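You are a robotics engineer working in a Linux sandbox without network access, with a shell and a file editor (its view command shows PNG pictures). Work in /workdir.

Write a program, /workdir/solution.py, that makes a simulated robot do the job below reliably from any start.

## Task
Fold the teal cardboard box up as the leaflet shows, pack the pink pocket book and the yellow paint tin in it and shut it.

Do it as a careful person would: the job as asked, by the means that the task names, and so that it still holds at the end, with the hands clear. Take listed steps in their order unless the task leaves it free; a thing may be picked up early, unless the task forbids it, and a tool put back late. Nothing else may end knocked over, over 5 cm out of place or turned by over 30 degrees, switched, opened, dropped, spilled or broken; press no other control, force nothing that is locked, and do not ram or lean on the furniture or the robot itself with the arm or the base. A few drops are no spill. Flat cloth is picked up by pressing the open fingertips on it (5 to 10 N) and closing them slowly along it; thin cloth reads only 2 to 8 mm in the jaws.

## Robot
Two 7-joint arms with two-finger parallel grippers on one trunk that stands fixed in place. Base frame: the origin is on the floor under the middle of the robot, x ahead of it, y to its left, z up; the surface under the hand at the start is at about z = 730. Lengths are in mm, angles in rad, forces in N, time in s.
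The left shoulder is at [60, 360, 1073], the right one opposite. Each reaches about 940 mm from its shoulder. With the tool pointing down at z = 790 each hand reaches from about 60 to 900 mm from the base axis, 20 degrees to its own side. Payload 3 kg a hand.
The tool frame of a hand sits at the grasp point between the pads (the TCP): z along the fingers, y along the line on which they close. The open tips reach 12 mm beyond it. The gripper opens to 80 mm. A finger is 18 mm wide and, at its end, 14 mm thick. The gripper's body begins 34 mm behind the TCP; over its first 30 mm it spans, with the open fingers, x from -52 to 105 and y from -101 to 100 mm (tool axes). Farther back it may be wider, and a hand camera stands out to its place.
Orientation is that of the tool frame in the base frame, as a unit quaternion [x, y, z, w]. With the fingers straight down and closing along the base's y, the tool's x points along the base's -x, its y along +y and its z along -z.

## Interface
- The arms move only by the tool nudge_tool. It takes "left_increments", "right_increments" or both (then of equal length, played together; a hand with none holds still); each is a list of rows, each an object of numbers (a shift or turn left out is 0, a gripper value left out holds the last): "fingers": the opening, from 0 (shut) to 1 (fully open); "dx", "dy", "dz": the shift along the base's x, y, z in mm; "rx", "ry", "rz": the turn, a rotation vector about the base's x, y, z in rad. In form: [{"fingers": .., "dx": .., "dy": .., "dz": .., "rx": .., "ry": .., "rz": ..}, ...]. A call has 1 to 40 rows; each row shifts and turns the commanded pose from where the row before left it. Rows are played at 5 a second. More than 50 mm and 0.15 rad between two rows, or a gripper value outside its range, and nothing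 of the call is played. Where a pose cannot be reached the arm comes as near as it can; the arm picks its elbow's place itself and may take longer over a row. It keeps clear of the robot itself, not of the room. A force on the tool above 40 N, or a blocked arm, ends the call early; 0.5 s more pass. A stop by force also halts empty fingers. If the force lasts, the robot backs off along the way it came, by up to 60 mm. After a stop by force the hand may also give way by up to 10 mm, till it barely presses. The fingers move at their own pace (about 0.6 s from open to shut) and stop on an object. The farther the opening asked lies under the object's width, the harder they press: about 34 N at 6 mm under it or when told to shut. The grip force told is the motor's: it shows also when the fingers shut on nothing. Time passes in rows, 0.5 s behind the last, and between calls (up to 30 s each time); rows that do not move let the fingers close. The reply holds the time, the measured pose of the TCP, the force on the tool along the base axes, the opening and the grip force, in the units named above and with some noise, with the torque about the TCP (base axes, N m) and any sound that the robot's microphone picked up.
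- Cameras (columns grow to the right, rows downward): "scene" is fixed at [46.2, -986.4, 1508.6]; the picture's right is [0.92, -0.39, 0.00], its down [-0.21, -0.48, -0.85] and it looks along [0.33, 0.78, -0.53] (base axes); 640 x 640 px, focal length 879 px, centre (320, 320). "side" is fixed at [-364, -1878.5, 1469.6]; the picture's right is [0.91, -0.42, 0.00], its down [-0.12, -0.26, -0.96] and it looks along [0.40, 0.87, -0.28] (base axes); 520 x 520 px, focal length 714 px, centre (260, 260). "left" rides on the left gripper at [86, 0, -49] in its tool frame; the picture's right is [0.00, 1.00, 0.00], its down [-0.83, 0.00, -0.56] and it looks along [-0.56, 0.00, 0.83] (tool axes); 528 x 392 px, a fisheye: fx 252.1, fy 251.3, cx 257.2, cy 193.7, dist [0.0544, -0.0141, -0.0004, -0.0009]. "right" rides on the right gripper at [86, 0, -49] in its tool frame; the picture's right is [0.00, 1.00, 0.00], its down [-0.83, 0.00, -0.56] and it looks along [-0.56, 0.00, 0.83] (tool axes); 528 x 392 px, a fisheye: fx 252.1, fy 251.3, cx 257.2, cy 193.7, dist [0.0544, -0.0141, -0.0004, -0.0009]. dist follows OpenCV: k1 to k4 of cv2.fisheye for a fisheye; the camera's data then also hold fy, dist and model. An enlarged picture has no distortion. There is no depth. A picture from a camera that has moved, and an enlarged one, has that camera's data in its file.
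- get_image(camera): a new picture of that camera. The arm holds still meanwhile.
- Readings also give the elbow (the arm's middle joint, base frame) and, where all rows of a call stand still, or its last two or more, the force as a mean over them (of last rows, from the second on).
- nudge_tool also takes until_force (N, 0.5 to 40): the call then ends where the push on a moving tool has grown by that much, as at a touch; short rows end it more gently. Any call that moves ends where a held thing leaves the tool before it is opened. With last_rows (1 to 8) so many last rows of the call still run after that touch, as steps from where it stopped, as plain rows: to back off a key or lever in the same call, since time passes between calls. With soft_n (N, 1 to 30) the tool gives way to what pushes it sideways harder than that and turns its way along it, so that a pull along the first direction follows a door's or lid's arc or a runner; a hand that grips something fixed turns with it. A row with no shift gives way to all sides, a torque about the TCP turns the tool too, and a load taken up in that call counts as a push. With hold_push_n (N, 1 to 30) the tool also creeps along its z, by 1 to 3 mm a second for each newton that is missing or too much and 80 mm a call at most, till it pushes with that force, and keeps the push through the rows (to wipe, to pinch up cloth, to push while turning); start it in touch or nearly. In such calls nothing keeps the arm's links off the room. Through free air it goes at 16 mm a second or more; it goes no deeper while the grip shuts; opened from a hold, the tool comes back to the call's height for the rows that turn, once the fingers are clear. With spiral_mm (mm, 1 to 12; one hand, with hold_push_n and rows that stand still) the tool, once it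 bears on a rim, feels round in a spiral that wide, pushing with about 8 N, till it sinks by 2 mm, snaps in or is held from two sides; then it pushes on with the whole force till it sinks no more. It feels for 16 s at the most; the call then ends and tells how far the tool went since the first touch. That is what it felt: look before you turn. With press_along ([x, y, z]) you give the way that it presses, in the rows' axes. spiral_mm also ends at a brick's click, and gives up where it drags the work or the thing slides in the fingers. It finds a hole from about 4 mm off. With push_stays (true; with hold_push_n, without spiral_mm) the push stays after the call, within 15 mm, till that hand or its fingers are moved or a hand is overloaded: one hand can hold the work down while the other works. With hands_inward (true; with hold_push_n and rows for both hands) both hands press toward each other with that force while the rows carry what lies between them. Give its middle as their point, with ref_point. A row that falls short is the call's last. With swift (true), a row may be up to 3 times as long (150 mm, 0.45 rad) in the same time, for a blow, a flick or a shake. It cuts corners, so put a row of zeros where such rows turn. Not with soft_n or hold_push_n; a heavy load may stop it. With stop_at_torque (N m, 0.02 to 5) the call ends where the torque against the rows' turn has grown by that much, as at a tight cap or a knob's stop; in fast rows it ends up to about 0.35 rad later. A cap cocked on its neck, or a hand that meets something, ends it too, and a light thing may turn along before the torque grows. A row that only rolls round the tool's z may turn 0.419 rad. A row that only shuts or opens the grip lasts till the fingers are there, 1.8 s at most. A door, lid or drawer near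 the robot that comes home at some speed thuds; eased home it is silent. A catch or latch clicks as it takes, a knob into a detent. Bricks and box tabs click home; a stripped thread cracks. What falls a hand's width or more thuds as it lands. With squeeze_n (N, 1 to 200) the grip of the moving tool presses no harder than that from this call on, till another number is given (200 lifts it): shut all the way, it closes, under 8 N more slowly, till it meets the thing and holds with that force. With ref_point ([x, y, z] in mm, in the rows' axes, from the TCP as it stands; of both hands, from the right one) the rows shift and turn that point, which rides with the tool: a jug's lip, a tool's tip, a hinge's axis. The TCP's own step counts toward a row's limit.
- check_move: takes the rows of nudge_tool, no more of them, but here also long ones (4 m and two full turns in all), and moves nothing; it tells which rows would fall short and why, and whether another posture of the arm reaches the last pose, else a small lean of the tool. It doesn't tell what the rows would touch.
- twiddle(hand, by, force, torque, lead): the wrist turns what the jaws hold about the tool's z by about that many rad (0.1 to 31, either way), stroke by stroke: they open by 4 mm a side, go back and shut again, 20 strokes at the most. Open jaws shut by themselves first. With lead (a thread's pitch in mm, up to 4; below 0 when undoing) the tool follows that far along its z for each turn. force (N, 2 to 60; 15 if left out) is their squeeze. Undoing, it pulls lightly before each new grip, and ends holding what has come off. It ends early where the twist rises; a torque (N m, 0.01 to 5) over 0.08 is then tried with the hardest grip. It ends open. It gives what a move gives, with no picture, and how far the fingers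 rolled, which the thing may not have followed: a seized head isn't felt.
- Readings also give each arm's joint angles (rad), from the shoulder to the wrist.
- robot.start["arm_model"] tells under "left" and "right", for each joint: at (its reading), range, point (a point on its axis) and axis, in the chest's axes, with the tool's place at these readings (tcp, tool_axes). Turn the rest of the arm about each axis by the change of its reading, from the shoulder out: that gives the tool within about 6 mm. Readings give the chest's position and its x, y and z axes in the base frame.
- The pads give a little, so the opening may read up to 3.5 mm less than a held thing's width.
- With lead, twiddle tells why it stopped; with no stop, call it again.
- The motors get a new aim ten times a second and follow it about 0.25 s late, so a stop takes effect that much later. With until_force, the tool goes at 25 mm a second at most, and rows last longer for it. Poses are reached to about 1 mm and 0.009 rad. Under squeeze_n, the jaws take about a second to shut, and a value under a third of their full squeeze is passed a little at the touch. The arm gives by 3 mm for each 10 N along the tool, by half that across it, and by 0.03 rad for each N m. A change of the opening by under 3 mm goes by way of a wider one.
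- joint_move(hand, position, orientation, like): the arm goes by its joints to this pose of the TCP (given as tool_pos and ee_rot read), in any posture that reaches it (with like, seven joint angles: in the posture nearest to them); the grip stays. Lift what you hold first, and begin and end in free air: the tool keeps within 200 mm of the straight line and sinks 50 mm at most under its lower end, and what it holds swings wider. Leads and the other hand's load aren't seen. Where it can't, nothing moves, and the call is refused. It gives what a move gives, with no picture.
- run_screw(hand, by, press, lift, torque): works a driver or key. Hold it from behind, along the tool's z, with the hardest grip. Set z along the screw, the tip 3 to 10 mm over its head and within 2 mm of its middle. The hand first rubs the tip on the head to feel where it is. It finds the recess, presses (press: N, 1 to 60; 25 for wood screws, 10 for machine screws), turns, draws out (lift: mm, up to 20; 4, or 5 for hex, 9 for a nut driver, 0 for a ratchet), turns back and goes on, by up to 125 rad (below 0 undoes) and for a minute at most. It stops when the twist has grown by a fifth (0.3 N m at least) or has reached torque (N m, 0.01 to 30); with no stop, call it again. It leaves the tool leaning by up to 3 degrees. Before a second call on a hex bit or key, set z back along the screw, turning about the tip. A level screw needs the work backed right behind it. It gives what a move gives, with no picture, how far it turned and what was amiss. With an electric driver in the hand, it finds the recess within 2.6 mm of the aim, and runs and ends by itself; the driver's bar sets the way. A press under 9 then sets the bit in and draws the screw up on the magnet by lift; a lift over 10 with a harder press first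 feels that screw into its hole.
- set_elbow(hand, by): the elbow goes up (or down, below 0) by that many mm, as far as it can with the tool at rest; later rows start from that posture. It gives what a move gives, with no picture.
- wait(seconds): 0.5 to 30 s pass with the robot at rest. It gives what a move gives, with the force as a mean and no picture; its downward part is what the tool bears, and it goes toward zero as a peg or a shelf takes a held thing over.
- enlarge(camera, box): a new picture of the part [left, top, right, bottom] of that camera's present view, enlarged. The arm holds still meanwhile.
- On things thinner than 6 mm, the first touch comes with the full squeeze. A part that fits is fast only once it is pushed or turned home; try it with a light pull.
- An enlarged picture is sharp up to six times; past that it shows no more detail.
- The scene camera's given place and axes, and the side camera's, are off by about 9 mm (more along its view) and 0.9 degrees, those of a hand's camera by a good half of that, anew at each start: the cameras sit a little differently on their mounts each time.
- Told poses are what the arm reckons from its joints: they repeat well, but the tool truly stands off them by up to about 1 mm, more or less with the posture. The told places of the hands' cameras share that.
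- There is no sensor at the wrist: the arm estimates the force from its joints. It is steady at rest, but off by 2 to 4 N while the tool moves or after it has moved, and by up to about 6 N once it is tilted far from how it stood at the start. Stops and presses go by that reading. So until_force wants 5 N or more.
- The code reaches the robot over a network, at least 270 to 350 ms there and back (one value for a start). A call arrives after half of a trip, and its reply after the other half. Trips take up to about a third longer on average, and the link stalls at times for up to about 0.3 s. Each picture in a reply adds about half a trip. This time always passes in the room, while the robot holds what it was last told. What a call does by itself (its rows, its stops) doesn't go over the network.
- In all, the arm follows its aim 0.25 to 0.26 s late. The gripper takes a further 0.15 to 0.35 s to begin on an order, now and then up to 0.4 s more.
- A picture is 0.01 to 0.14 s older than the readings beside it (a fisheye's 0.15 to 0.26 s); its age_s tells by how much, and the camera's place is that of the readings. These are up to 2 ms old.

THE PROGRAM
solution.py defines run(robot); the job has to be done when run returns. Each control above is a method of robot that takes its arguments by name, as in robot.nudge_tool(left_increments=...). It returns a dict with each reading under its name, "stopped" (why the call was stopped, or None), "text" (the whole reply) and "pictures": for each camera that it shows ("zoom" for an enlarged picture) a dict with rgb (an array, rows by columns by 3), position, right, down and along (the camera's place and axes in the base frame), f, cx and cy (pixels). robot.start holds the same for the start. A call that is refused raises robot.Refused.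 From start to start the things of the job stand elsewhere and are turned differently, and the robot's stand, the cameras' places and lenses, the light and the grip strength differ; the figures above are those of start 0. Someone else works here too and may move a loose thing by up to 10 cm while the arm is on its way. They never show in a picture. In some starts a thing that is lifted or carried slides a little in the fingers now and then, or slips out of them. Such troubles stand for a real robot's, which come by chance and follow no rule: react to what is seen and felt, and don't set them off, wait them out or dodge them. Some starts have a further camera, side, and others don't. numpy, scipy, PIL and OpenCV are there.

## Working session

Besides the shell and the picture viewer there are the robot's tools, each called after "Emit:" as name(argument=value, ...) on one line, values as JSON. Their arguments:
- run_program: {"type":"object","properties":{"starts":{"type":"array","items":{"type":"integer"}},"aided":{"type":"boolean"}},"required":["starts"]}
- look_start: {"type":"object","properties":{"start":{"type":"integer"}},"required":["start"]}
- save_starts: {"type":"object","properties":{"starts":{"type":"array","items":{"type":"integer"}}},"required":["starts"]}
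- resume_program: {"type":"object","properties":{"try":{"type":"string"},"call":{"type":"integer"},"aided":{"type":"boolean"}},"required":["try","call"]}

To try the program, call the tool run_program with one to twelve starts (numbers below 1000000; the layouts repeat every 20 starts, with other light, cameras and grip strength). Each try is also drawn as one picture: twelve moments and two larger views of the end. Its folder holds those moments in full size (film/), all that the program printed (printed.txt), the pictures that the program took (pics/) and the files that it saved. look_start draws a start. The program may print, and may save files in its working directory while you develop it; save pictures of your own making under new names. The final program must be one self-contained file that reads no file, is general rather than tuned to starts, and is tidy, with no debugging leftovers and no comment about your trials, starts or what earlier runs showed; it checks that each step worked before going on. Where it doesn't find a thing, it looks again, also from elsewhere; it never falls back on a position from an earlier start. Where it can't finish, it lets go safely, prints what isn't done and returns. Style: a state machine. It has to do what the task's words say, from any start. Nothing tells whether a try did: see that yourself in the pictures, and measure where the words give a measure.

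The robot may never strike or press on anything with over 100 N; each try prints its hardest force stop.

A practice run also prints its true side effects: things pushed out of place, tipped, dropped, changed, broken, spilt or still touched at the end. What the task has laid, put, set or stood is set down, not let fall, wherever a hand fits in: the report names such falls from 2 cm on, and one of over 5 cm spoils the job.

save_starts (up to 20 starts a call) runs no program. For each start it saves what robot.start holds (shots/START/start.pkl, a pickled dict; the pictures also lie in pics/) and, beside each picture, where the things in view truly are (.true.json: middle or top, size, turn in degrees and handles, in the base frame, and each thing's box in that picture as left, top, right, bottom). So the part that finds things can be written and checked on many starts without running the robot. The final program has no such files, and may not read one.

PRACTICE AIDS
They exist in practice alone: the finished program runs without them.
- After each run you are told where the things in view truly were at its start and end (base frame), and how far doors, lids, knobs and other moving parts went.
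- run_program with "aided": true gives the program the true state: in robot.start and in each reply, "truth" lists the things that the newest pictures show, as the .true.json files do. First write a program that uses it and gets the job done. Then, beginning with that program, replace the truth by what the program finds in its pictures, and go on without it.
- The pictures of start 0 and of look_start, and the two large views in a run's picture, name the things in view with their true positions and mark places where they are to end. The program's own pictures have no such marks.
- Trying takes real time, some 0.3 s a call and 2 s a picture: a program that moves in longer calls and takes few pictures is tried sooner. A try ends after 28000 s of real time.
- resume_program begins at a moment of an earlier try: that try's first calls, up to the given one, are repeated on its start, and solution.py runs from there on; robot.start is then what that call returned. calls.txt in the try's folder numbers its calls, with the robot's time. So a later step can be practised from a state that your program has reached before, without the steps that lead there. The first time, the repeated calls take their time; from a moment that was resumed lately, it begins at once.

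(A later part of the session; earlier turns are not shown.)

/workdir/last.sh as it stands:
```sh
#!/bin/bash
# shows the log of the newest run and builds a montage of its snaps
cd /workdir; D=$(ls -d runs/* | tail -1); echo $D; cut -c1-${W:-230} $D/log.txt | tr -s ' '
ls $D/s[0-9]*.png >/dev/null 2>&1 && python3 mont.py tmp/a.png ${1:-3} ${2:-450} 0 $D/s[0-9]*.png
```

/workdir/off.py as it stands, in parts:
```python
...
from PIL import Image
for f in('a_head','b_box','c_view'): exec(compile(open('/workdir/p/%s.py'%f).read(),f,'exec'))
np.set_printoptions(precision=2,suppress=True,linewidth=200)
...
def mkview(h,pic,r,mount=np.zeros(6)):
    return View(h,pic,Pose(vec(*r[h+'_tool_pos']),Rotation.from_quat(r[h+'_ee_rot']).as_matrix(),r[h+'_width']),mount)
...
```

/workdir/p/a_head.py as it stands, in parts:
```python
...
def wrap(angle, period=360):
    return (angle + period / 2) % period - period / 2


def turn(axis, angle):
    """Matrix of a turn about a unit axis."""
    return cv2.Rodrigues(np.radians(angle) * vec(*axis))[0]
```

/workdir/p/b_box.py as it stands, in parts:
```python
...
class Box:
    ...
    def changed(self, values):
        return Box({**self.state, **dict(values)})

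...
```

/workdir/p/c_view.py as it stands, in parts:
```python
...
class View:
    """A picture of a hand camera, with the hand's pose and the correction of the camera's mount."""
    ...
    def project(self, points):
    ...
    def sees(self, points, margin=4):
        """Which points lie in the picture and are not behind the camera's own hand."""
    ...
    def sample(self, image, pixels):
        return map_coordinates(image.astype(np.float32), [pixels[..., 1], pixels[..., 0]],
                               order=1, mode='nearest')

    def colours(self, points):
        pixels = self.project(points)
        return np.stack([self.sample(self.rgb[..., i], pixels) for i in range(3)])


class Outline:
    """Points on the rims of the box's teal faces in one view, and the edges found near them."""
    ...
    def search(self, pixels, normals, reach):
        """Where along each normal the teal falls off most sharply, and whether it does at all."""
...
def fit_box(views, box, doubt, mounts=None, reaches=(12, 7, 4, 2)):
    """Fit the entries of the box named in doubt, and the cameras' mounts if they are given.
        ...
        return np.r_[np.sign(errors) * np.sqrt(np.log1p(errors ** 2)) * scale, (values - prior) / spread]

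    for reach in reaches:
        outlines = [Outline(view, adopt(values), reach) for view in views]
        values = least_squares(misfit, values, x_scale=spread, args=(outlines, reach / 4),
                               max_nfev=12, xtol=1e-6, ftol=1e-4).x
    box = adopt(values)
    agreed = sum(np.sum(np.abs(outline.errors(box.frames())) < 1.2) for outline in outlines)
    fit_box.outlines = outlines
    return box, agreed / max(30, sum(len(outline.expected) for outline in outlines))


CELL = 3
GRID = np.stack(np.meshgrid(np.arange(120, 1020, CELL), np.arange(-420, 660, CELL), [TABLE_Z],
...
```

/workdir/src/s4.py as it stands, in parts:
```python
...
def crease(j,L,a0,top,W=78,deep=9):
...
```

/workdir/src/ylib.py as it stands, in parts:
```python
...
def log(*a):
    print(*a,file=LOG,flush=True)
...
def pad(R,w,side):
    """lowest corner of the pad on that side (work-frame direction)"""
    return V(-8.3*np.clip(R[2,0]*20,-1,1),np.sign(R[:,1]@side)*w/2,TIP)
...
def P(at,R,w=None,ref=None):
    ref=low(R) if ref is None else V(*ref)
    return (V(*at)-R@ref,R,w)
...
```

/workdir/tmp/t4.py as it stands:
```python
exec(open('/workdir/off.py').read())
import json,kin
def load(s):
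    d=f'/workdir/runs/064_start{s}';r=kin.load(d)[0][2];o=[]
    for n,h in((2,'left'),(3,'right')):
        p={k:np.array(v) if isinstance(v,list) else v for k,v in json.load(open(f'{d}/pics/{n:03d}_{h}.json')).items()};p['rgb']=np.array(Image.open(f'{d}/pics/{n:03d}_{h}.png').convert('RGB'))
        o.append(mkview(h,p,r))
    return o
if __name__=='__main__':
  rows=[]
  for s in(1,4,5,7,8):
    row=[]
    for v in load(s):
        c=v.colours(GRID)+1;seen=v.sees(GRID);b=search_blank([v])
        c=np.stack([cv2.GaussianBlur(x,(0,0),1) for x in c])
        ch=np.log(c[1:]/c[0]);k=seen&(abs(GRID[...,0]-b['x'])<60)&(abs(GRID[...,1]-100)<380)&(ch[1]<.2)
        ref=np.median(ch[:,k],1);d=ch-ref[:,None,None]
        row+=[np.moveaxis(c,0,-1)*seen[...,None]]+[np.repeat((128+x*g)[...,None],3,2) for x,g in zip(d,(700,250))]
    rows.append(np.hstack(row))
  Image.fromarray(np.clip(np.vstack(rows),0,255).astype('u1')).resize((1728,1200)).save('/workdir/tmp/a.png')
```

View /workdir/tmp/a.png

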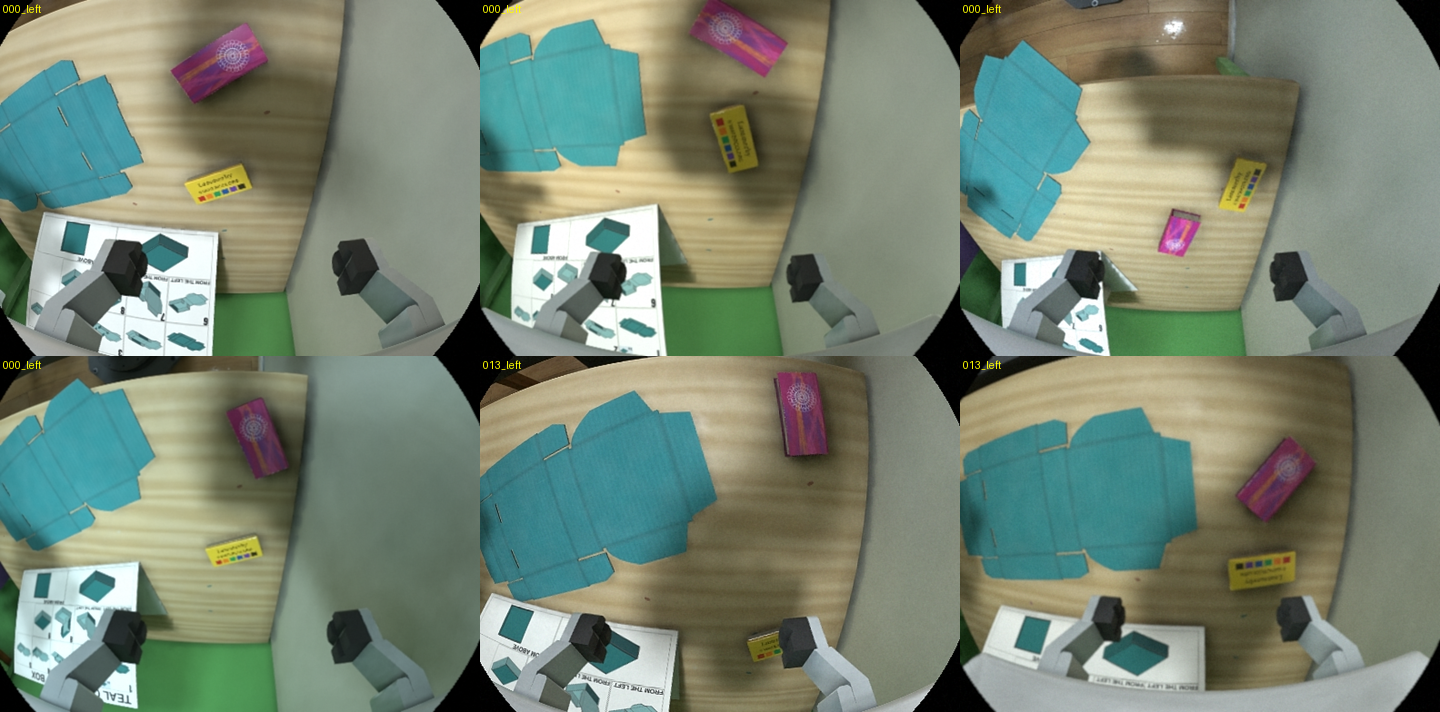

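```bash
cd /workdir && cat > tmp/t5.py <<'E'
exec(open('/workdir/off.py').read())
import json
def shot(s):
    st=pickle.load(open(f'/workdir/shots/{s}/start.pkl','rb'));T={}
    for f in glob.glob(f'/workdir/shots/{s}/pics/*.true.json'):
        for t in json.load(open(f))['things']: T[t['name']]=t
    return [mkview(h,st['pictures'][h],st) for h in('left','right')],T
if __name__=='__main__':
  for s in range(20):
    vs,T=shot(s);v=vs[0];o='%2d'%s
    for n in('pink pocket book','yellow paint tin','table'):
        if n=='table': P=np.stack(np.meshgrid(T['teal cardboard box']['centre'][0]+np.arange(-60,100,4.),np.arange(280,500,4.),[730]),-1).reshape(-1,3)
        else:
            t=T[n];P=np.stack(np.meshgrid(np.arange(-44,44,2.),np.arange(-19,19,2.),[10]),-1).reshape(-1,3)@turn(Z,t['yaw']).T+t['centre']
        k=v.sees(P)
        if k.sum()<50: o+=' |'+' '*24;continue
        c=v.colours(P[k])+1
        o+=' | %4.2f %4.2f  %4.2f %4.2f %3.0f'%(*np.percentile(c[1]/c[0],(20,65)),*np.percentile(c[2]/c[1],(20,65)),np.median(c[0]))
    print(o)
E
python3 tmp/t5.py
```

```text
 0 | 0.43 0.57  1.13 1.51  65 | 0.86 0.88  0.26 0.30 108 | 0.87 0.91  0.61 0.70  69
 1 | 0.38 0.51  1.33 1.89 184 | 0.88 0.91  0.30 0.43  94 | 0.89 0.92  0.68 0.75 115
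 2 | 0.43 0.57  1.16 1.61  89 | 0.89 0.91  0.28 0.38 134 | 0.91 0.93  0.69 0.73 125
 3 | 0.42 0.57  1.27 1.80 117 | 0.91 0.93  0.33 0.42 191 | 0.93 0.95  0.68 0.74 108
 4 | 0.41 0.58  1.19 1.76  72 | 0.91 0.94  0.30 0.37 140 | 0.73 0.96  0.70 0.78  76
 5 | 0.41 0.64  1.27 1.75 105 | 0.90 0.91  0.35 0.43 112 | 0.91 0.93  0.67 0.78  78
 6 | 0.52 0.80  1.09 1.39 150 | 0.91 0.93  0.25 0.34  95 | 0.91 0.94  0.66 0.77 104
 7 | 0.46 0.59  1.15 1.59 125 | 0.91 0.92  0.26 0.30 108 | 0.91 0.94  0.66 0.73 116
 8 | 0.41 0.56  1.21 1.75 101 | 0.89 0.91  0.30 0.37 202 | 0.76 0.94  0.70 0.77 121
 9 | 0.41 0.56  1.15 1.68 102 | 0.91 0.92  0.30 0.34 192 | 0.92 0.94  0.66 0.76 163
10 | 0.45 0.58  1.22 1.72 149 | 0.91 0.92  0.31 0.37 172 | 0.92 0.94  0.69 0.72 106
11 | 0.38 0.52  1.18 1.78 140 | 0.85 0.86  0.26 0.35 109 | 0.86 0.88  0.63 0.72 136
12 | 0.52 0.61  1.37 1.73 142 | 0.94 0.97  0.27 0.32  92 | 0.95 0.98  0.72 0.81  83
13 | 0.40 0.57  1.33 2.00 200 | 0.92 0.94  0.36 0.45 141 | 0.93 0.96  0.76 0.81 192
14 | 0.50 0.70  1.30 1.75 162 | 0.95 0.97  0.32 0.38 115 | 0.97 0.99  0.72 0.81  91
15 | 0.41 0.60  1.33 1.88  87 | 0.94 0.97  0.32 0.40 171 | 0.85 0.98  0.73 0.83  85
16 | 0.45 0.59  1.33 1.77 115 | 0.94 0.96  0.27 0.33  96 | 0.77 0.97  0.73 0.83 112
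17 | 0.41 0.56  1.28 1.83 173 | 0.93 0.94  0.30 0.35 215 | 0.83 0.96  0.72 0.77 183
18 | 0.48 0.67  1.18 1.55  87 | 0.98 0.99  0.31 0.36 182 | 1.00 1.03  0.74 0.79 160
19 | 0.41 0.53  1.22 1.70 113 | 0.85 0.87  0.39 0.52 191 | 0.86 0.89  0.66 0.71  76
```

```bash
cd /workdir && python3 - <<'E'
s=open('p/c_view.py').read()
i=s.index('CELL = 3')
s=s[:i].replace("    fit_box.outlines = outlines\n","")
s+='''def likeliest(views, boxes):
    """The box whose outline the pictures bear out best."""
    def support(box):
        outlines = [Outline(view, box, 3) for view in views]
        return sum(len(outline.owner) - 0.5 * len(outline.expected) for outline in outlines)
    return max(boxes, key=support)
'''
open('p/c_view.py','w').write(s)
E
cat > p/d_room.py <<'E'


# ---------------------------------------------------------------- things on the table

CELL = 3
Table = namedtuple('Table', 'near right left leaflet')
Item = namedtuple('Item', 'name length width height colour')
Spot = namedtuple('Spot', 'place yaw whole')


def pink(red, green, blue):
    return (green < 0.75 * red - 3) & (blue > 1.02 * green)


def yellow(red, green, blue):
    return (blue < 0.52 * green - 3) & (green > 0.78 * red) & (green < 1.1 * red)


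BOOK = Item('pocket book', 110, 54, 21, pink)
TIN = Item('paint tin', 100, 48, 19, yellow)


def lattice(xs, ys, z=0):
    return np.stack(np.meshgrid(xs, ys, [z], indexing='ij'), -1)[:, :, 0]


GRID = lattice(np.arange(120, 1020, CELL), np.arange(-420, 660, CELL), TABLE_Z)


def largest_patch(mask, operation, size):
    mask = cv2.morphologyEx(mask.astype(np.uint8), operation, np.ones((size, size), np.uint8))
    _, labels = cv2.connectedComponents(mask)
    return labels == 1 + np.argmax(np.bincount(labels.ravel(), minlength=2)[1:])


def search_box(views, box, yaws):
    """Rough pose of the box, by matching its footprint to a map of the table; or None."""
    points = GRID + CARD * Z
    votes = sum(view.sees(points) * (2 * view.sample(view.teal, view.project(points)) - 1)
                for view in views)
    half = 320 // CELL
    votes = np.pad(np.clip(votes, -1, 1), half).astype(np.float32)
    best, found = 0.6, None
    for yaw in yaws:
        frames = box.changed({'x': 0, 'y': 0, 'yaw': yaw}).frames()
        shape = np.zeros((2 * half + 1, 2 * half + 1), np.float32)
        for name, panel in PANELS.items():
            corners = (panel.corners @ frames[name][0].T + frames[name][1])[:, 1::-1] / CELL + half
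            cv2.fillConvexPoly(shape, np.round(corners).astype(np.int32), 1)
        _, score, _, (column, row) = cv2.minMaxLoc(cv2.matchTemplate(votes, shape, cv2.TM_CCORR))
        if score / shape.sum() > best:
            best = score / shape.sum()
            found = box.changed({'x': GRID[row, column, 0], 'y': GRID[row, column, 1], 'yaw': yaw})
    return found


def survey_table(views):
    """The table's edges, and points along the foot of the leaflet that stands on it; or None."""
    bare, paper = np.zeros((2, *GRID.shape[:2]), bool)
    for view in views:
        red, green, blue = (cv2.GaussianBlur(part, (0, 0), 1) + 1 for part in view.colours(GRID))
        tint, seen = np.log(np.stack([green / red, blue / green], -1)), view.sees(GRID)
        wood = seen & np.all(np.abs(tint - (-0.07, -0.35)) < (0.13, 0.17), -1)
        if wood.any():
            tint -= np.median(tint[wood], 0)
            bare |= seen & np.all(np.abs(tint) < (0.05, 0.12), -1)
            paper |= seen & np.all(np.abs(tint - (0.12, 0.32)) < (0.12, 0.16), -1)
    top = largest_patch(bare, cv2.MORPH_OPEN, 3)
    xs, ys = GRID[top.sum(1) > 50, 0, 0], GRID[0, top.sum(0) > 40, 1]
    if not (len(xs) and len(ys)):
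        return None
    paper &= ~bare & (GRID[..., 0] > xs[0] + 250) & (GRID[..., 1] > ys[0]) & (GRID[..., 1] < ys[-1] - 60)
    paper = largest_patch(paper, cv2.MORPH_OPEN, 3)
    columns = np.flatnonzero(paper.any(0))
    foot = GRID[paper.argmax(0)[columns], columns]
    return Table(xs[0], ys[0], ys[-1], foot[foot[:, 0] < foot[:, 0].min(initial=np.inf) + 110])


def locate(view, item, table, level=0):
    """Where the item lies on a surface at that height, and whether all its top shows; or None."""
    def patch(points, gap):
        mask = item.colour(*view.colours(points)) & view.sees(points, margin=0)
        mask &= (points[..., 0] > table.near - 30) & (points[..., 1] > table.right + 10)
        return points[largest_patch(mask, cv2.MORPH_CLOSE, gap)]

    rough = patch(GRID + (level + item.height) * Z, 5)
    if len(rough) * CELL ** 2 < 0.15 * item.length * item.width:
        return None
    fine = patch(rough.mean(0) + lattice(np.arange(-90, 90), np.arange(-90, 90)), 15)
    middle, size, yaw = cv2.minAreaRect(fine[:, :2].astype(np.float32))
    if size[0] < size[1]:
        size, yaw = size[::-1], yaw + 90
    place, axes = vec(*middle, TABLE_Z + level), turn(Z, yaw)[:, :2]
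    true_size = vec(item.length, item.width)
    excess, eye = size - true_size, (view.eye - place) @ axes
    flanks = np.sign(eye) * (np.abs(eye) > true_size / 2) * np.maximum(excess, 0)
    return Spot(place - axes @ flanks / 2, yaw, bool(np.all((excess > -7) & (excess < 16))))


def footprint(item, spot, margin=0):
    """Points that cover the item where it lies."""
    length, width = item.length / 2 + margin, item.width / 2 + margin
    points = lattice(np.linspace(-length, length, 9), np.linspace(-width, width, 5))
    return spot.place + points.reshape(-1, 3) @ turn(Z, spot.yaw).T
E
sed -i "s/for f in('a_head','b_box','c_view')/for f in('a_head','b_box','c_view','d_room')/" off.py
cat > tmp/t6.py <<'E'
__name__='x'
exec(open('/workdir/tmp/t5.py').read());exec(open('/workdir/tmp/t4.py').read())
for s in range(20):
    vs,T=shot(s)
    if s in(1,4,5,6,7,8,10,11): vs+=load(s)
    t=survey_table(vs);b=T['teal cardboard box'];m=1 if abs(b['yaw'])<90 else -1;y0=-65 if m>0 else 30
    yb=(t.leaflet[:,1]-y0)*m;k=(yb>0)&(yb<200)
    o='%2d near %3d right %4d left %3d foot %3d (y %4d..%4d) |'%(s,t.near,t.right,t.left,t.leaflet[k,0].min(initial=999),t.leaflet[0,1],t.leaflet[-1,1])
    for it,n in((BOOK,'pink pocket book'),(TIN,'yellow paint tin')):
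        p=locate(vs[0],it,t._replace(near=150))
        o+=' none' if p is None else ' %s %.0f %d'%(np.round(p.place[:2]-T[n]['centre'][:2]),wrap(p.yaw-T[n]['yaw'],180),p.whole)
    print(o)
E
time python3 tmp/t6.py
```

```text
 0 near 348 right -318 left 531 foot 603 (y -168.. 312) | [-3. -6.] 1 1 [-4. -5.] 0 1
 1 near 255 right -315 left 543 foot 702 (y  -72.. 378) | [7. 8.] -1 1 [11.  6.] -0 1
 2 near 339 right -303 left 543 foot 729 (y -174.. 270) | [3. 5.] -1 1 [0. 6.] -1 1
 3 near 249 right -315 left 543 foot 636 (y -177.. 366) | [-9.  3.] -0 1 [-7.  2.] 0 1
 4 near 330 right -312 left 537 foot 738 (y  -78.. 309) | [ 1. -1.] -1 1 [-3. -3.] -1 1
 5 near 285 right -312 left 543 foot 690 (y  -51.. 396) | [3. 7.] -0 1 [2. 5.] 1 1
 6 near 186 right -303 left 540 foot 624 (y -156.. 324) | [7. 7.] 0 1 [4. 9.] 0 1
 7 near 243 right -315 left 537 foot 660 (y -138.. 300) | [ 8. -5.] -0 1 [11. -3.] -0 1
 8 near 327 right -309 left 561 foot 696 (y -174.. 204) | [-1.  1.] 0 1 [-5.  3.] -0 1
 9 near 336 right -312 left 543 foot 807 (y  -87.. 342) | [1. 0.] -1 1 [1. 0.] 0 1
10 near 237 right -321 left 537 foot 624 (y -213.. 240) | [ 9. -7.] 0 0 [10. -6.] 0 1
11 near 288 right -312 left 549 foot 675 (y -210.. 246) | [-1. -0.] -1 1 [ 1. -3.] -0 1
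12 near 396 right -312 left 537 foot 648 (y -309.. 189) | [ 26. -22.] -28 0 [-4. -3.] 0 1
13 near 435 right -303 left 543 foot 813 (y -195.. 216) | [-2. -2.] 0 1 [-4. -4.] 0 1
14 near 222 right -309 left 540 foot 561 (y  -90.. 342) | [-6. -3.] -1 1 [-2.  0.] 1 1
15 near 342 right -312 left 555 foot 714 (y -249.. 171) | [ 1. -3.] -0 1 [-2. -4.] 0 1
16 near 339 right -315 left 552 foot 690 (y -273.. 174) | [-1. -3.] 1 1 [1. 0.] 0 1
17 near 435 right -306 left 543 foot 798 (y  -51.. 393) | [-2.  3.] 1 1 [-4.  4.] -0 1
18 near 234 right -309 left 543 foot 600 (y -213.. 246) | [-4.  5.] 0 1 [-2.  3.] -2 1
19 near 348 right -315 left 546 foot 768 (y -111.. 321) | [4. 3.] -1 1 [1. 2.] -1 1
real	0m5.035s
user	0m4.472s
sys	0m0.417s
```

```bash
cd /workdir && cat > p/e_arms.py <<'E'


# ---------------------------------------------------------------- the arms

TIP = 12.2          # from the TCP to the end of a finger
FINGER = 13.5       # thickness of a fingertip
AJAR = 6            # opening of a hand that pushes
FAST = 40           # mm in a row, through free air
MIDDLE = vec(0, 0, TIP)
NOSE = vec(-9, 0, TIP)
ROOM = Box({'x': 0, 'y': 0, 'yaw': 0})
RIGHT, LEFT = FRONT, BACK

Pose = namedtuple('Pose', 'place axes width step', defaults=(None, FAST))


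class Trouble(Exception):
    """A step did not go as planned."""


def aim(camera, lean_x=0, lean_y=0):
    """Axes of a hand that points down, its camera on that bearing, its body leaning toward +x and +y."""
    x = vec(cos(camera), sin(camera), 0)
    y = np.cross(x, Z)
    lean = vec(lean_x, lean_y, 0)
    return turn(np.cross(Z, y), lean @ y) @ turn(np.cross(Z, x), lean @ x) @ np.stack([x, y, -Z], 1)


def abreast(hand, lean=12, lean_x=0):
    """Axes of a hand that turns its flat side to the other hand and leans away from it."""
    return aim(90 * hand, lean_x, lean * hand)


class Tip:
    """A hand's attitude and opening, with the point of its fingertips that meets the work."""

    def __init__(self, axes, width, point=None):
        lowest = vec(-8.3 * np.clip(20 * axes[2, 0], -1, 1), 0, TIP)
        self.axes, self.width, self.point = axes, width, lowest if point is None else point

    def flank(self, toward, thickness=FINGER):
        """The same hand, touching with the outside of the finger that lies that way."""
        aside = np.sign(self.axes[:, 1] @ toward) * (self.width / 2 + thickness)
        return Tip(self.axes, self.width, self.point + aside * Y)

    def at(self, place, step=FAST, width=None):
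        width = self.width if width is None else width
        return Pose(vec(*place) - self.axes @ self.point, self.axes, width, step)

    def land(self, place, depth):
        """A way down onto a surface that slows as it nears and ends pressing that deep."""
        stages = (30, FAST), (7, 12), (1, 3), (-depth, 1.5)
        return [self.at(vec(*place) + height * Z, step) for height, step in stages]


def interpolate(start, goals):
    """One pose for each row of the way through the goals."""
    poses = []
    for goal in goals:
        shift, twist = goal.place - start.place, Rotation.from_matrix(goal.axes @ start.axes.T).as_rotvec()
        count = max(1, int(np.ceil(max(np.linalg.norm(shift) / goal.step, np.linalg.norm(twist) / 0.13))))
        poses += [Pose(start.place + share * shift, cv2.Rodrigues(share * twist)[0] @ start.axes, goal.width)
                  for share in np.arange(1, count + 1) / count]
        start = goal
    return poses


class Arms:
    """Moves the hands through poses given in a frame, which is a box or the ROOM."""

    def __init__(self, robot):
        self.robot, self.readings, self.frame = robot, dict(robot.start), ROOM
        self.mounts = {arm: np.zeros(6) for arm in ('left', 'right')}
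        self.aims = {arm: self.reading(arm) for arm in self.mounts}

    def call(self, control, **arguments):
        reply = getattr(self.robot, control)(**arguments)
        self.readings.update(reply)
        return reply

    def arm(self, hand):
        return 'left' if hand * self.frame.mirror == LEFT else 'right'

    def reading(self, arm):
        axes = Rotation.from_quat(self.readings[arm + '_ee_rot']).as_matrix()
        return Pose(vec(*self.readings[arm + '_tool_pos']), axes, self.readings[arm + '_width'])

    def to_base(self, pose):
        axes = self.frame.axes @ pose.axes * (1, self.frame.mirror, 1)
        return pose._replace(place=self.frame.to_base(pose.place), axes=axes)

    def from_base(self, pose):
        axes = self.frame.axes.T @ pose.axes * (1, self.frame.mirror, 1)
        return pose._replace(place=self.frame.from_base(pose.place), axes=axes)

    def aimed(self, hand):
        return self.from_base(self.aims[self.arm(hand)])

    def measured(self, hand):
        return self.from_base(self.reading(self.arm(hand)))

    def touch(self, hand, tip):
        pose = self.measured(hand)
        return pose.place + pose.axes @ tip.point

    def force(self, hand):
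        return vec(*self.readings[self.arm(hand) + '_force']) @ self.frame.axes

    def shifted(self, hand, shift, step=FAST, width=None):
        pose = self.aimed(hand)
        return Pose(pose.place + shift, pose.axes, pose.width if width is None else width, step)

    def rise(self, hand, height, width=None):
        """A way straight up off the work, slow at first, to that height or more."""
        lift = max(12, height - self.aimed(hand).place[2])
        return [self.shifted(hand, 12 * Z, 4, width), self.shifted(hand, lift * Z, 25, width)]

    def rows(self, arm, poses):
        rows = []
        for pose in poses:
            last, self.aims[arm] = self.aims[arm], pose
            twist = Rotation.from_matrix(pose.axes @ last.axes.T).as_rotvec()
            values = map(float, [*(pose.place - last.place), *twist, np.clip(pose.width / 80, 0, 1)])
            rows.append(dict(zip(('dx', 'dy', 'dz', 'rx', 'ry', 'rz', 'fingers'), values)))
        return rows

    def go(self, ways, patience=4, **options):
        """Move each hand through its poses, taking the way up again after a passing stop.

        Gives True if the way ended early at a touch that until_force asked for.
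        """
        paths = {self.arm(hand): interpolate(self.aims[self.arm(hand)], map(self.to_base, way))
                 for hand, way in ways.items()}
        stuck_with = np.inf
        while any(paths.values()):
            left = max(map(len, paths.values()))
            paths = {arm: path + path[-1:] * (left - len(path)) for arm, path in paths.items()}
            rows = {arm + '_increments': self.rows(arm, path[:40]) for arm, path in paths.items()}
            reply = self.call('nudge_tool', **rows, **options)
            halt = re.search(r'stopped in row (\d+)|\(row (\d+):.*short by', reply['text'])
            if not (halt or reply['stopped']):
                paths = {arm: path[40:] for arm, path in paths.items()}
                continue
            played = min(int(halt[1] or halt[2]) if halt else 40, left) - 1
            paths = {arm: paths[arm][played:] if arm in paths else [pose] for arm, pose in self.aims.items()}
            self.aims = {arm: self.reading(arm)._replace(width=path[0].width) for arm, path in paths.items()}
            if 'until_force' in options:
                return True
            if not patience or left - played >= stuck_with:
                raise Trouble(reply['stopped'] or 'a pose is out of reach')
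            patience, stuck_with = patience - 1, left - played
            returns = {arm: interpolate(self.aims[arm], [path[0]._replace(step=5)]) for arm, path in paths.items()}
            count = max(map(len, returns.values()))
            paths = {arm: (returns[arm] + path[:1] * count)[:count] + path[1:] for arm, path in paths.items()}
        return False

    def wait(self, seconds):
        self.call('wait', seconds=seconds)

    def view(self, hand):
        arm = self.arm(hand)
        picture = self.call('get_image', camera=arm)['pictures'][arm]
        return View(arm, picture, self.reading(arm), self.mounts[arm])

    def views(self):
        return [self.view(FRONT), self.view(BACK)]
E
cat > p/f_fold.py <<'E'


# ---------------------------------------------------------------- folding

SIDE_X, WALL_Y, WALL_TOP = 81.5, 76.7, 51
SPRING_BACK = 0.62      # share of a crease's turn that stays

Lift = namedtuple('Lift', 'hand hinge length axes holder hold_at')
LIFTS = {
    ('side', NEAR): Lift(FRONT, (-SIDE_X, -28), 48, abreast(FRONT, 12, 5), Tip(abreast(BACK), 36), (46, 28)),
    ('side', FAR): Lift(BACK, (SIDE_X, 28), 48, abreast(BACK, 12, -5), Tip(abreast(FRONT), 36), (-46, -28)),
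    'front': Lift(FRONT, (-56, -WALL_Y), 103.4, aim(180, -6, 4), Tip(aim(0, 6), 78), (0, 75)),
    ('wing', NEAR): Lift(BACK, (-77.5, 236), 39.5, abreast(BACK, 14, 5), Tip(abreast(FRONT, 10), 70), (25, 148)),
    ('wing', FAR): Lift(FRONT, (77.5, 182), 39.5, abreast(FRONT, 10, -6), Tip(abreast(BACK, 14), 40), (-10, 255)),
    'flap': Lift(BACK, (-30, 267.6), 40, aim(180, -6, -4), Tip(abreast(FRONT, 8), 40), (10, 142)),
}


class Crease:
    """A panel that turns up from the table, and the hand that works it with the outside of a finger."""

    def __init__(self, arms, panel):
        self.arms, self.lift = arms, LIFTS[panel]
        self.hand, self.length = self.lift.hand, self.lift.length
        self.hinge, self.outward = vec(*self.lift.hinge, 0), -PANELS[panel].normals[0]
        self.tip = Tip(self.lift.axes, AJAR).flank(-self.outward)

    def at(self, out, up, step=FAST):
        return self.tip.at(self.hinge + out * self.outward + up * Z, step)

    def behind(self, angle, preload=0, step=FAST):
        """The finger holding the panel at that angle: against its rim, or on its face once past upright."""
        reach, overlap = (self.length - preload, 9) if angle < 87 else (self.length - 9, 0)
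        up = reach * sin(angle) + CARD / 2 * (1 - cos(angle)) - overlap
        return self.at(reach * cos(angle) + CARD / 2 * sin(angle), max(2.5, up), step)

    def hover(self):
        return {self.hand: [self.at(self.length + 5, 62)],
                -self.hand: [self.lift.holder.at((*self.lift.hold_at, 70))]}

    def hold(self):
        self.arms.go({-self.hand: self.lift.holder.land((*self.lift.hold_at, CARD), 11)})

    def pick(self, top=50, preloads=(5, 5)):
        """Raise the flat panel by pressing on its cut edge and drawing the finger up along its arc."""
        arms, hand, length = self.arms, self.hand, self.length
        arms.go({hand: self.tip.land(self.hinge + (length + 5) * self.outward, 2)})
        self.hinge[2] = arms.touch(hand, self.tip)[2]
        climb = max(0, 0.3 * (arms.frame.axes @ self.outward)[0])
        arms.go({hand: [self.at(length + 5, -0.2), self.at(length, -0.2, 2),
                        self.at(length - preloads[0], -0.2 - climb * preloads[0], 1.5)]})
        rim = (arms.touch(hand, self.tip) - self.hinge) @ self.outward
        self.hinge += (rim + 1 - length) * self.outward

        def arc(angle, preload):
            reach = length - preload
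            return self.at(reach * cos(angle) + CARD / 2 * sin(angle) - 1,
                           reach * sin(angle) + CARD / 2 * (1 - cos(angle)) - climb * preload * cos(angle))

        arms.go({hand: [arc(angle, np.interp(angle, (2, top), preloads)) for angle in np.linspace(2, top, 13)]})
        lifted = (arms.measured(hand).place - arms.aimed(hand).place) @ self.outward > 1.3
        arms.go({hand: [arc(top * share, preloads[0] / 2) for share in (0.85, 0.7, 0.55)]
                 + [self.at(length + out, length * 0.35) for out in (1, 4)]})
        return lifted

    def fold(self, start, top, dwell):
        """Push the raised panel over to the top angle, let the crease set, and ease off."""
        start = max(14, start - 6)
        self.arms.go({self.hand: [self.behind(start, -7), self.behind(start, 0, 3)]
                      + [self.behind(angle, np.interp(angle, (30, 75), (4, 0))) for angle in np.arange(start, top, 7)]
                      + [self.behind(top)]})
        if dwell:
            self.arms.wait(dwell)
        free = 0.42 * top - 8
        self.arms.go({self.hand: [self.behind(angle) for angle in np.linspace(top - 10, free, 8)]
                      + [self.at(self.length * cos(free) + 3, self.length + 14)]})


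def wall_grip(hand, side, height, width, step=FAST):
    tip = Tip(abreast(hand, 12, 3 * side), width)
    return tip.at((side * (SIDE_X + 0.05 * height), 38 * hand, height), step)


def grip_wall(arms, hand, side):
    arms.go({hand: [wall_grip(hand, side, 16, 26, 15)] + [wall_grip(hand, side, 16, 0)] * 4})
    if not 0.5 < arms.measured(hand).width < 6:
        raise Trouble('the side wall is not between the fingers')


def ear_finger(side, end, angle, height=30, gap=0, step=FAST):
    along, across = vec(-side * sin(angle), end * cos(angle), 0), vec(side * cos(angle), end * sin(angle), 0)
    gap += CARD / 2 + 17 * abs(cos(angle)) + 9 * abs(sin(angle))
    return Tip(abreast(end, 8), AJAR, MIDDLE).at(vec(83 * side, 73 * end, height) + 40 * along + gap * across, step)


def fold_ear(arms, side, end, top):
    def sweep(first, last, count):
        return [ear_finger(side, end, angle) for angle in np.linspace(first, last, count)]

    arms.go({end: [ear_finger(side, end, -15, 30, 8, 12)] + sweep(-10, 90, 9) + sweep(100, top, 7)
             + sweep(top, top, 14) + sweep(top - 15, 70, 6) + [ear_finger(side, end, 70, 62)]})


def roll_front(arms, crease, start):
    """Stand the front wall up, lead its inner part over the ears, and pinch the two together."""
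    x, hinge_y, _ = crease.hinge
    length = crease.length

    def pad(y, z, width, roll=0, lean=-6, step=FAST):
        """The hand placed by the pad of the finger that ends up inside the box."""
        return Tip(aim(180, lean, roll), width).flank(Y, 0).at((x, y, z), step)

    def rising(angle, preload, step=FAST):
        reach = length - preload
        return pad(hinge_y - reach * cos(angle) - CARD / 2 * sin(angle) - 14, max(3, reach * sin(angle) - 11), 52,
                   step=step)

    def curling(angle, reach):
        bend = vec(hinge_y, WALL_TOP - CARD / 2) + 6.7 * vec(sin(angle / 2), cos(angle / 2))
        return bend + reach * vec(sin(angle), cos(angle)) + CARD / 2 * vec(-cos(angle), sin(angle))

    start = np.clip(start - 4, 10, 60)
    arms.go({FRONT: [rising(start, -10)] * 4 + [rising(start, 0, 4)]
             + [rising(angle, np.interp(angle, (10, 60), (1, 4))) for angle in np.arange(start + 4, 91, 5)]})
    arms.go({FRONT: [pad(*(curling(angle, 40) - (14, 0)), 52) for angle in range(20, 91, 10)]
             + [pad(*curling(angle, 34), width, step=4)
                for angle, width in ((105, 54), (120, 48), (135, 38), (150, 28))]})
    arms.go({BACK: arms.rise(BACK, 75) + [arms.shifted(BACK, (30, 90, 80))]})
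    arms.go({FRONT: [pad(-50, 16, 34, 4, 0, 3), pad(-53, 7, 32, 8, 0, 3)]})
    for width, roll in (27, 8), (23, 6.5), (19, 5), (15, 3), (11, 1), (7, 0), (3, -1), (0, -2):
        span = max(width, 9.7)
        pose = pad(-78 + span - 18 * sin(max(roll, 0)), 8, span, roll, 0)
        arms.go({FRONT: [pose._replace(width=width)] * 2})
    if arms.measured(FRONT).width > 13:
        raise Trouble('the inner wall is jammed')
    arms.go({FRONT: [pad(-68.3, 8, 9.7, 0, 0)._replace(width=0)]})


def latch_front(arms):
    """Press the doubled wall down till its tabs click into the floor."""
    tip = Tip(aim(180), 0)
    arms.go({FRONT: [tip.at((0, -73, 75))] + tip.land((0, -73, WALL_TOP), 0) + [tip.at((0, -73, 43), 1)] * 3})


def lift_lid(arms):
    """Pull the flat lid up by its near wing, so that it stays off the table."""
    def grip(angle, width, height=31, step=FAST):
        place = -76, WALL_Y + 153 * cos(angle) - height * sin(angle), \
            CARD / 2 + (153 + angle / 30) * sin(angle) + height * cos(angle)
        return Tip(aim(90, 3, -0.55 * angle), width, 3 * Z).at(place, step)

    arms.go({BACK: [grip(0, 26, 74), grip(0, 26, step=15)] + [grip(0, 0)] * 5}, squeeze_n=15)
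    arms.go({BACK: [grip(angle, 0) for angle in [*np.linspace(3, 62, 16), *np.linspace(56, 32, 5)]]
             + [grip(32, 26)] * 4 + [grip(32, 26, 79, 15)]})


def lid_finger(slope, reach, depth=0, step=FAST, lean=10, width=50, x=0):
    """The fingers on the outside of the lid, that far from its hinge, when the back wall stands."""
    place = x, WALL_Y - reach * cos(slope) + CARD / 2 * sin(slope), \
        WALL_TOP - CARD / 2 + reach * sin(slope) + CARD / 2 * cos(slope) - depth
    return Tip(abreast(BACK, lean), width, NOSE).at(place, step)


def swing_lid(arms):
    """Push the raised lid from behind till the back wall stands and the lid slopes over the box."""
    tip = Tip(abreast(BACK, 3), 30, NOSE)

    def rising(angle, gap=0, step=FAST):
        return tip.at((34, WALL_Y + (192.4 + gap) * cos(angle), 191 * sin(angle) - 12.5), step)

    arms.go({BACK: [tip.at((34, 290, 150)), rising(14, 12), rising(14, 0, 5)]
             + [rising(angle) for angle in np.linspace(17, 90, 20)]
             + [lid_finger(slope, np.interp(slope, (30, 60), (105, 132)), lean=3, width=30, x=34)
                for slope in np.linspace(86, 40, 10)]
             + [lid_finger(40, 80, 0, 8), lid_finger(38, 45, 1, 8)]}, squeeze_n=200)


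def tuck_flap(arms):
    """Lower the lid with one hand while the other bends the flap in past the front wall."""
    def nose(y, z, step=FAST):
        return Tip(abreast(FRONT, 10), 44, NOSE).at((0, y, z), step)

    arms.go({FRONT: [arms.shifted(FRONT, 12 * Z, 4), arms.shifted(FRONT, (0, -50, 14), 30)]})
    arms.go({BACK: [lid_finger(slope, 45, 1.5, 2) for slope in (32, 26, 21)], FRONT: [nose(-115, 64)]})
    arms.go({FRONT: [nose(-95, 64)] + [nose(y, z, 3) for y, z in ((-86, 63), (-78, 59), (-70, 56.5), (-64, 56))]})
    arms.go({BACK: [lid_finger(14, 45, 3, 1.5), lid_finger(10, 45, 3.5, 1.5)]})
    arms.go({FRONT: [nose(-72, 56, 3), nose(-90, 60, 20)]})
    arms.go({BACK: [lid_finger(5, 45, 4, 1.5), lid_finger(0, 45, 4, 1.5)]})
    arms.go({FRONT: [nose(-80, 75), nose(-48, 70), nose(-48, 50, 3)]})
    arms.wait(15)
    arms.go({BACK: [arms.shifted(BACK, 12 * Z, 2), arms.shifted(BACK, (0, 50, 60))]})
    arms.go({FRONT: [arms.shifted(FRONT, 24 * Z, 2)]})
E
```

```text
(no output)
```

```bash
cd /workdir && wc -l p/*.py && tail -3 p/f_fold.py && cat l.sh && ls runs/065_start16 && head -5 runs/065_start16/calls.txt | cut -c1-200 && tail -2 runs/065_start16/calls.txt | cut -c1-200
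```

```text
   44 p/a_head.py
  115 p/b_box.py
  147 p/c_view.py
  104 p/d_room.py
  166 p/e_arms.py
  192 p/f_fold.py
  768 total
    arms.wait(15)
    arms.go({BACK: [arms.shifted(BACK, 12 * Z, 2), arms.shifted(BACK, (0, 50, 60))]})
    arms.go({FRONT: [arms.shifted(FRONT, 24 * Z, 2)]})
#!/bin/bash
cd /workdir; W=${W:-190} ./last.sh $@; D=$(ls -d runs/* | tail -1); python3 clear.py $D; tail -1 $D/calls.txt
calls.txt
film
film.png
log.txt
out.pkl
pics
printed.txt
solution.py
trace.pkl
1 3.5 s nudge_tool
2 6.2 s nudge_tool
3 9.0 s nudge_tool
4 10.2 s nudge_tool
5 11.9 s nudge_tool
119 358.9 s get_image
120 359.4 s get_image
```

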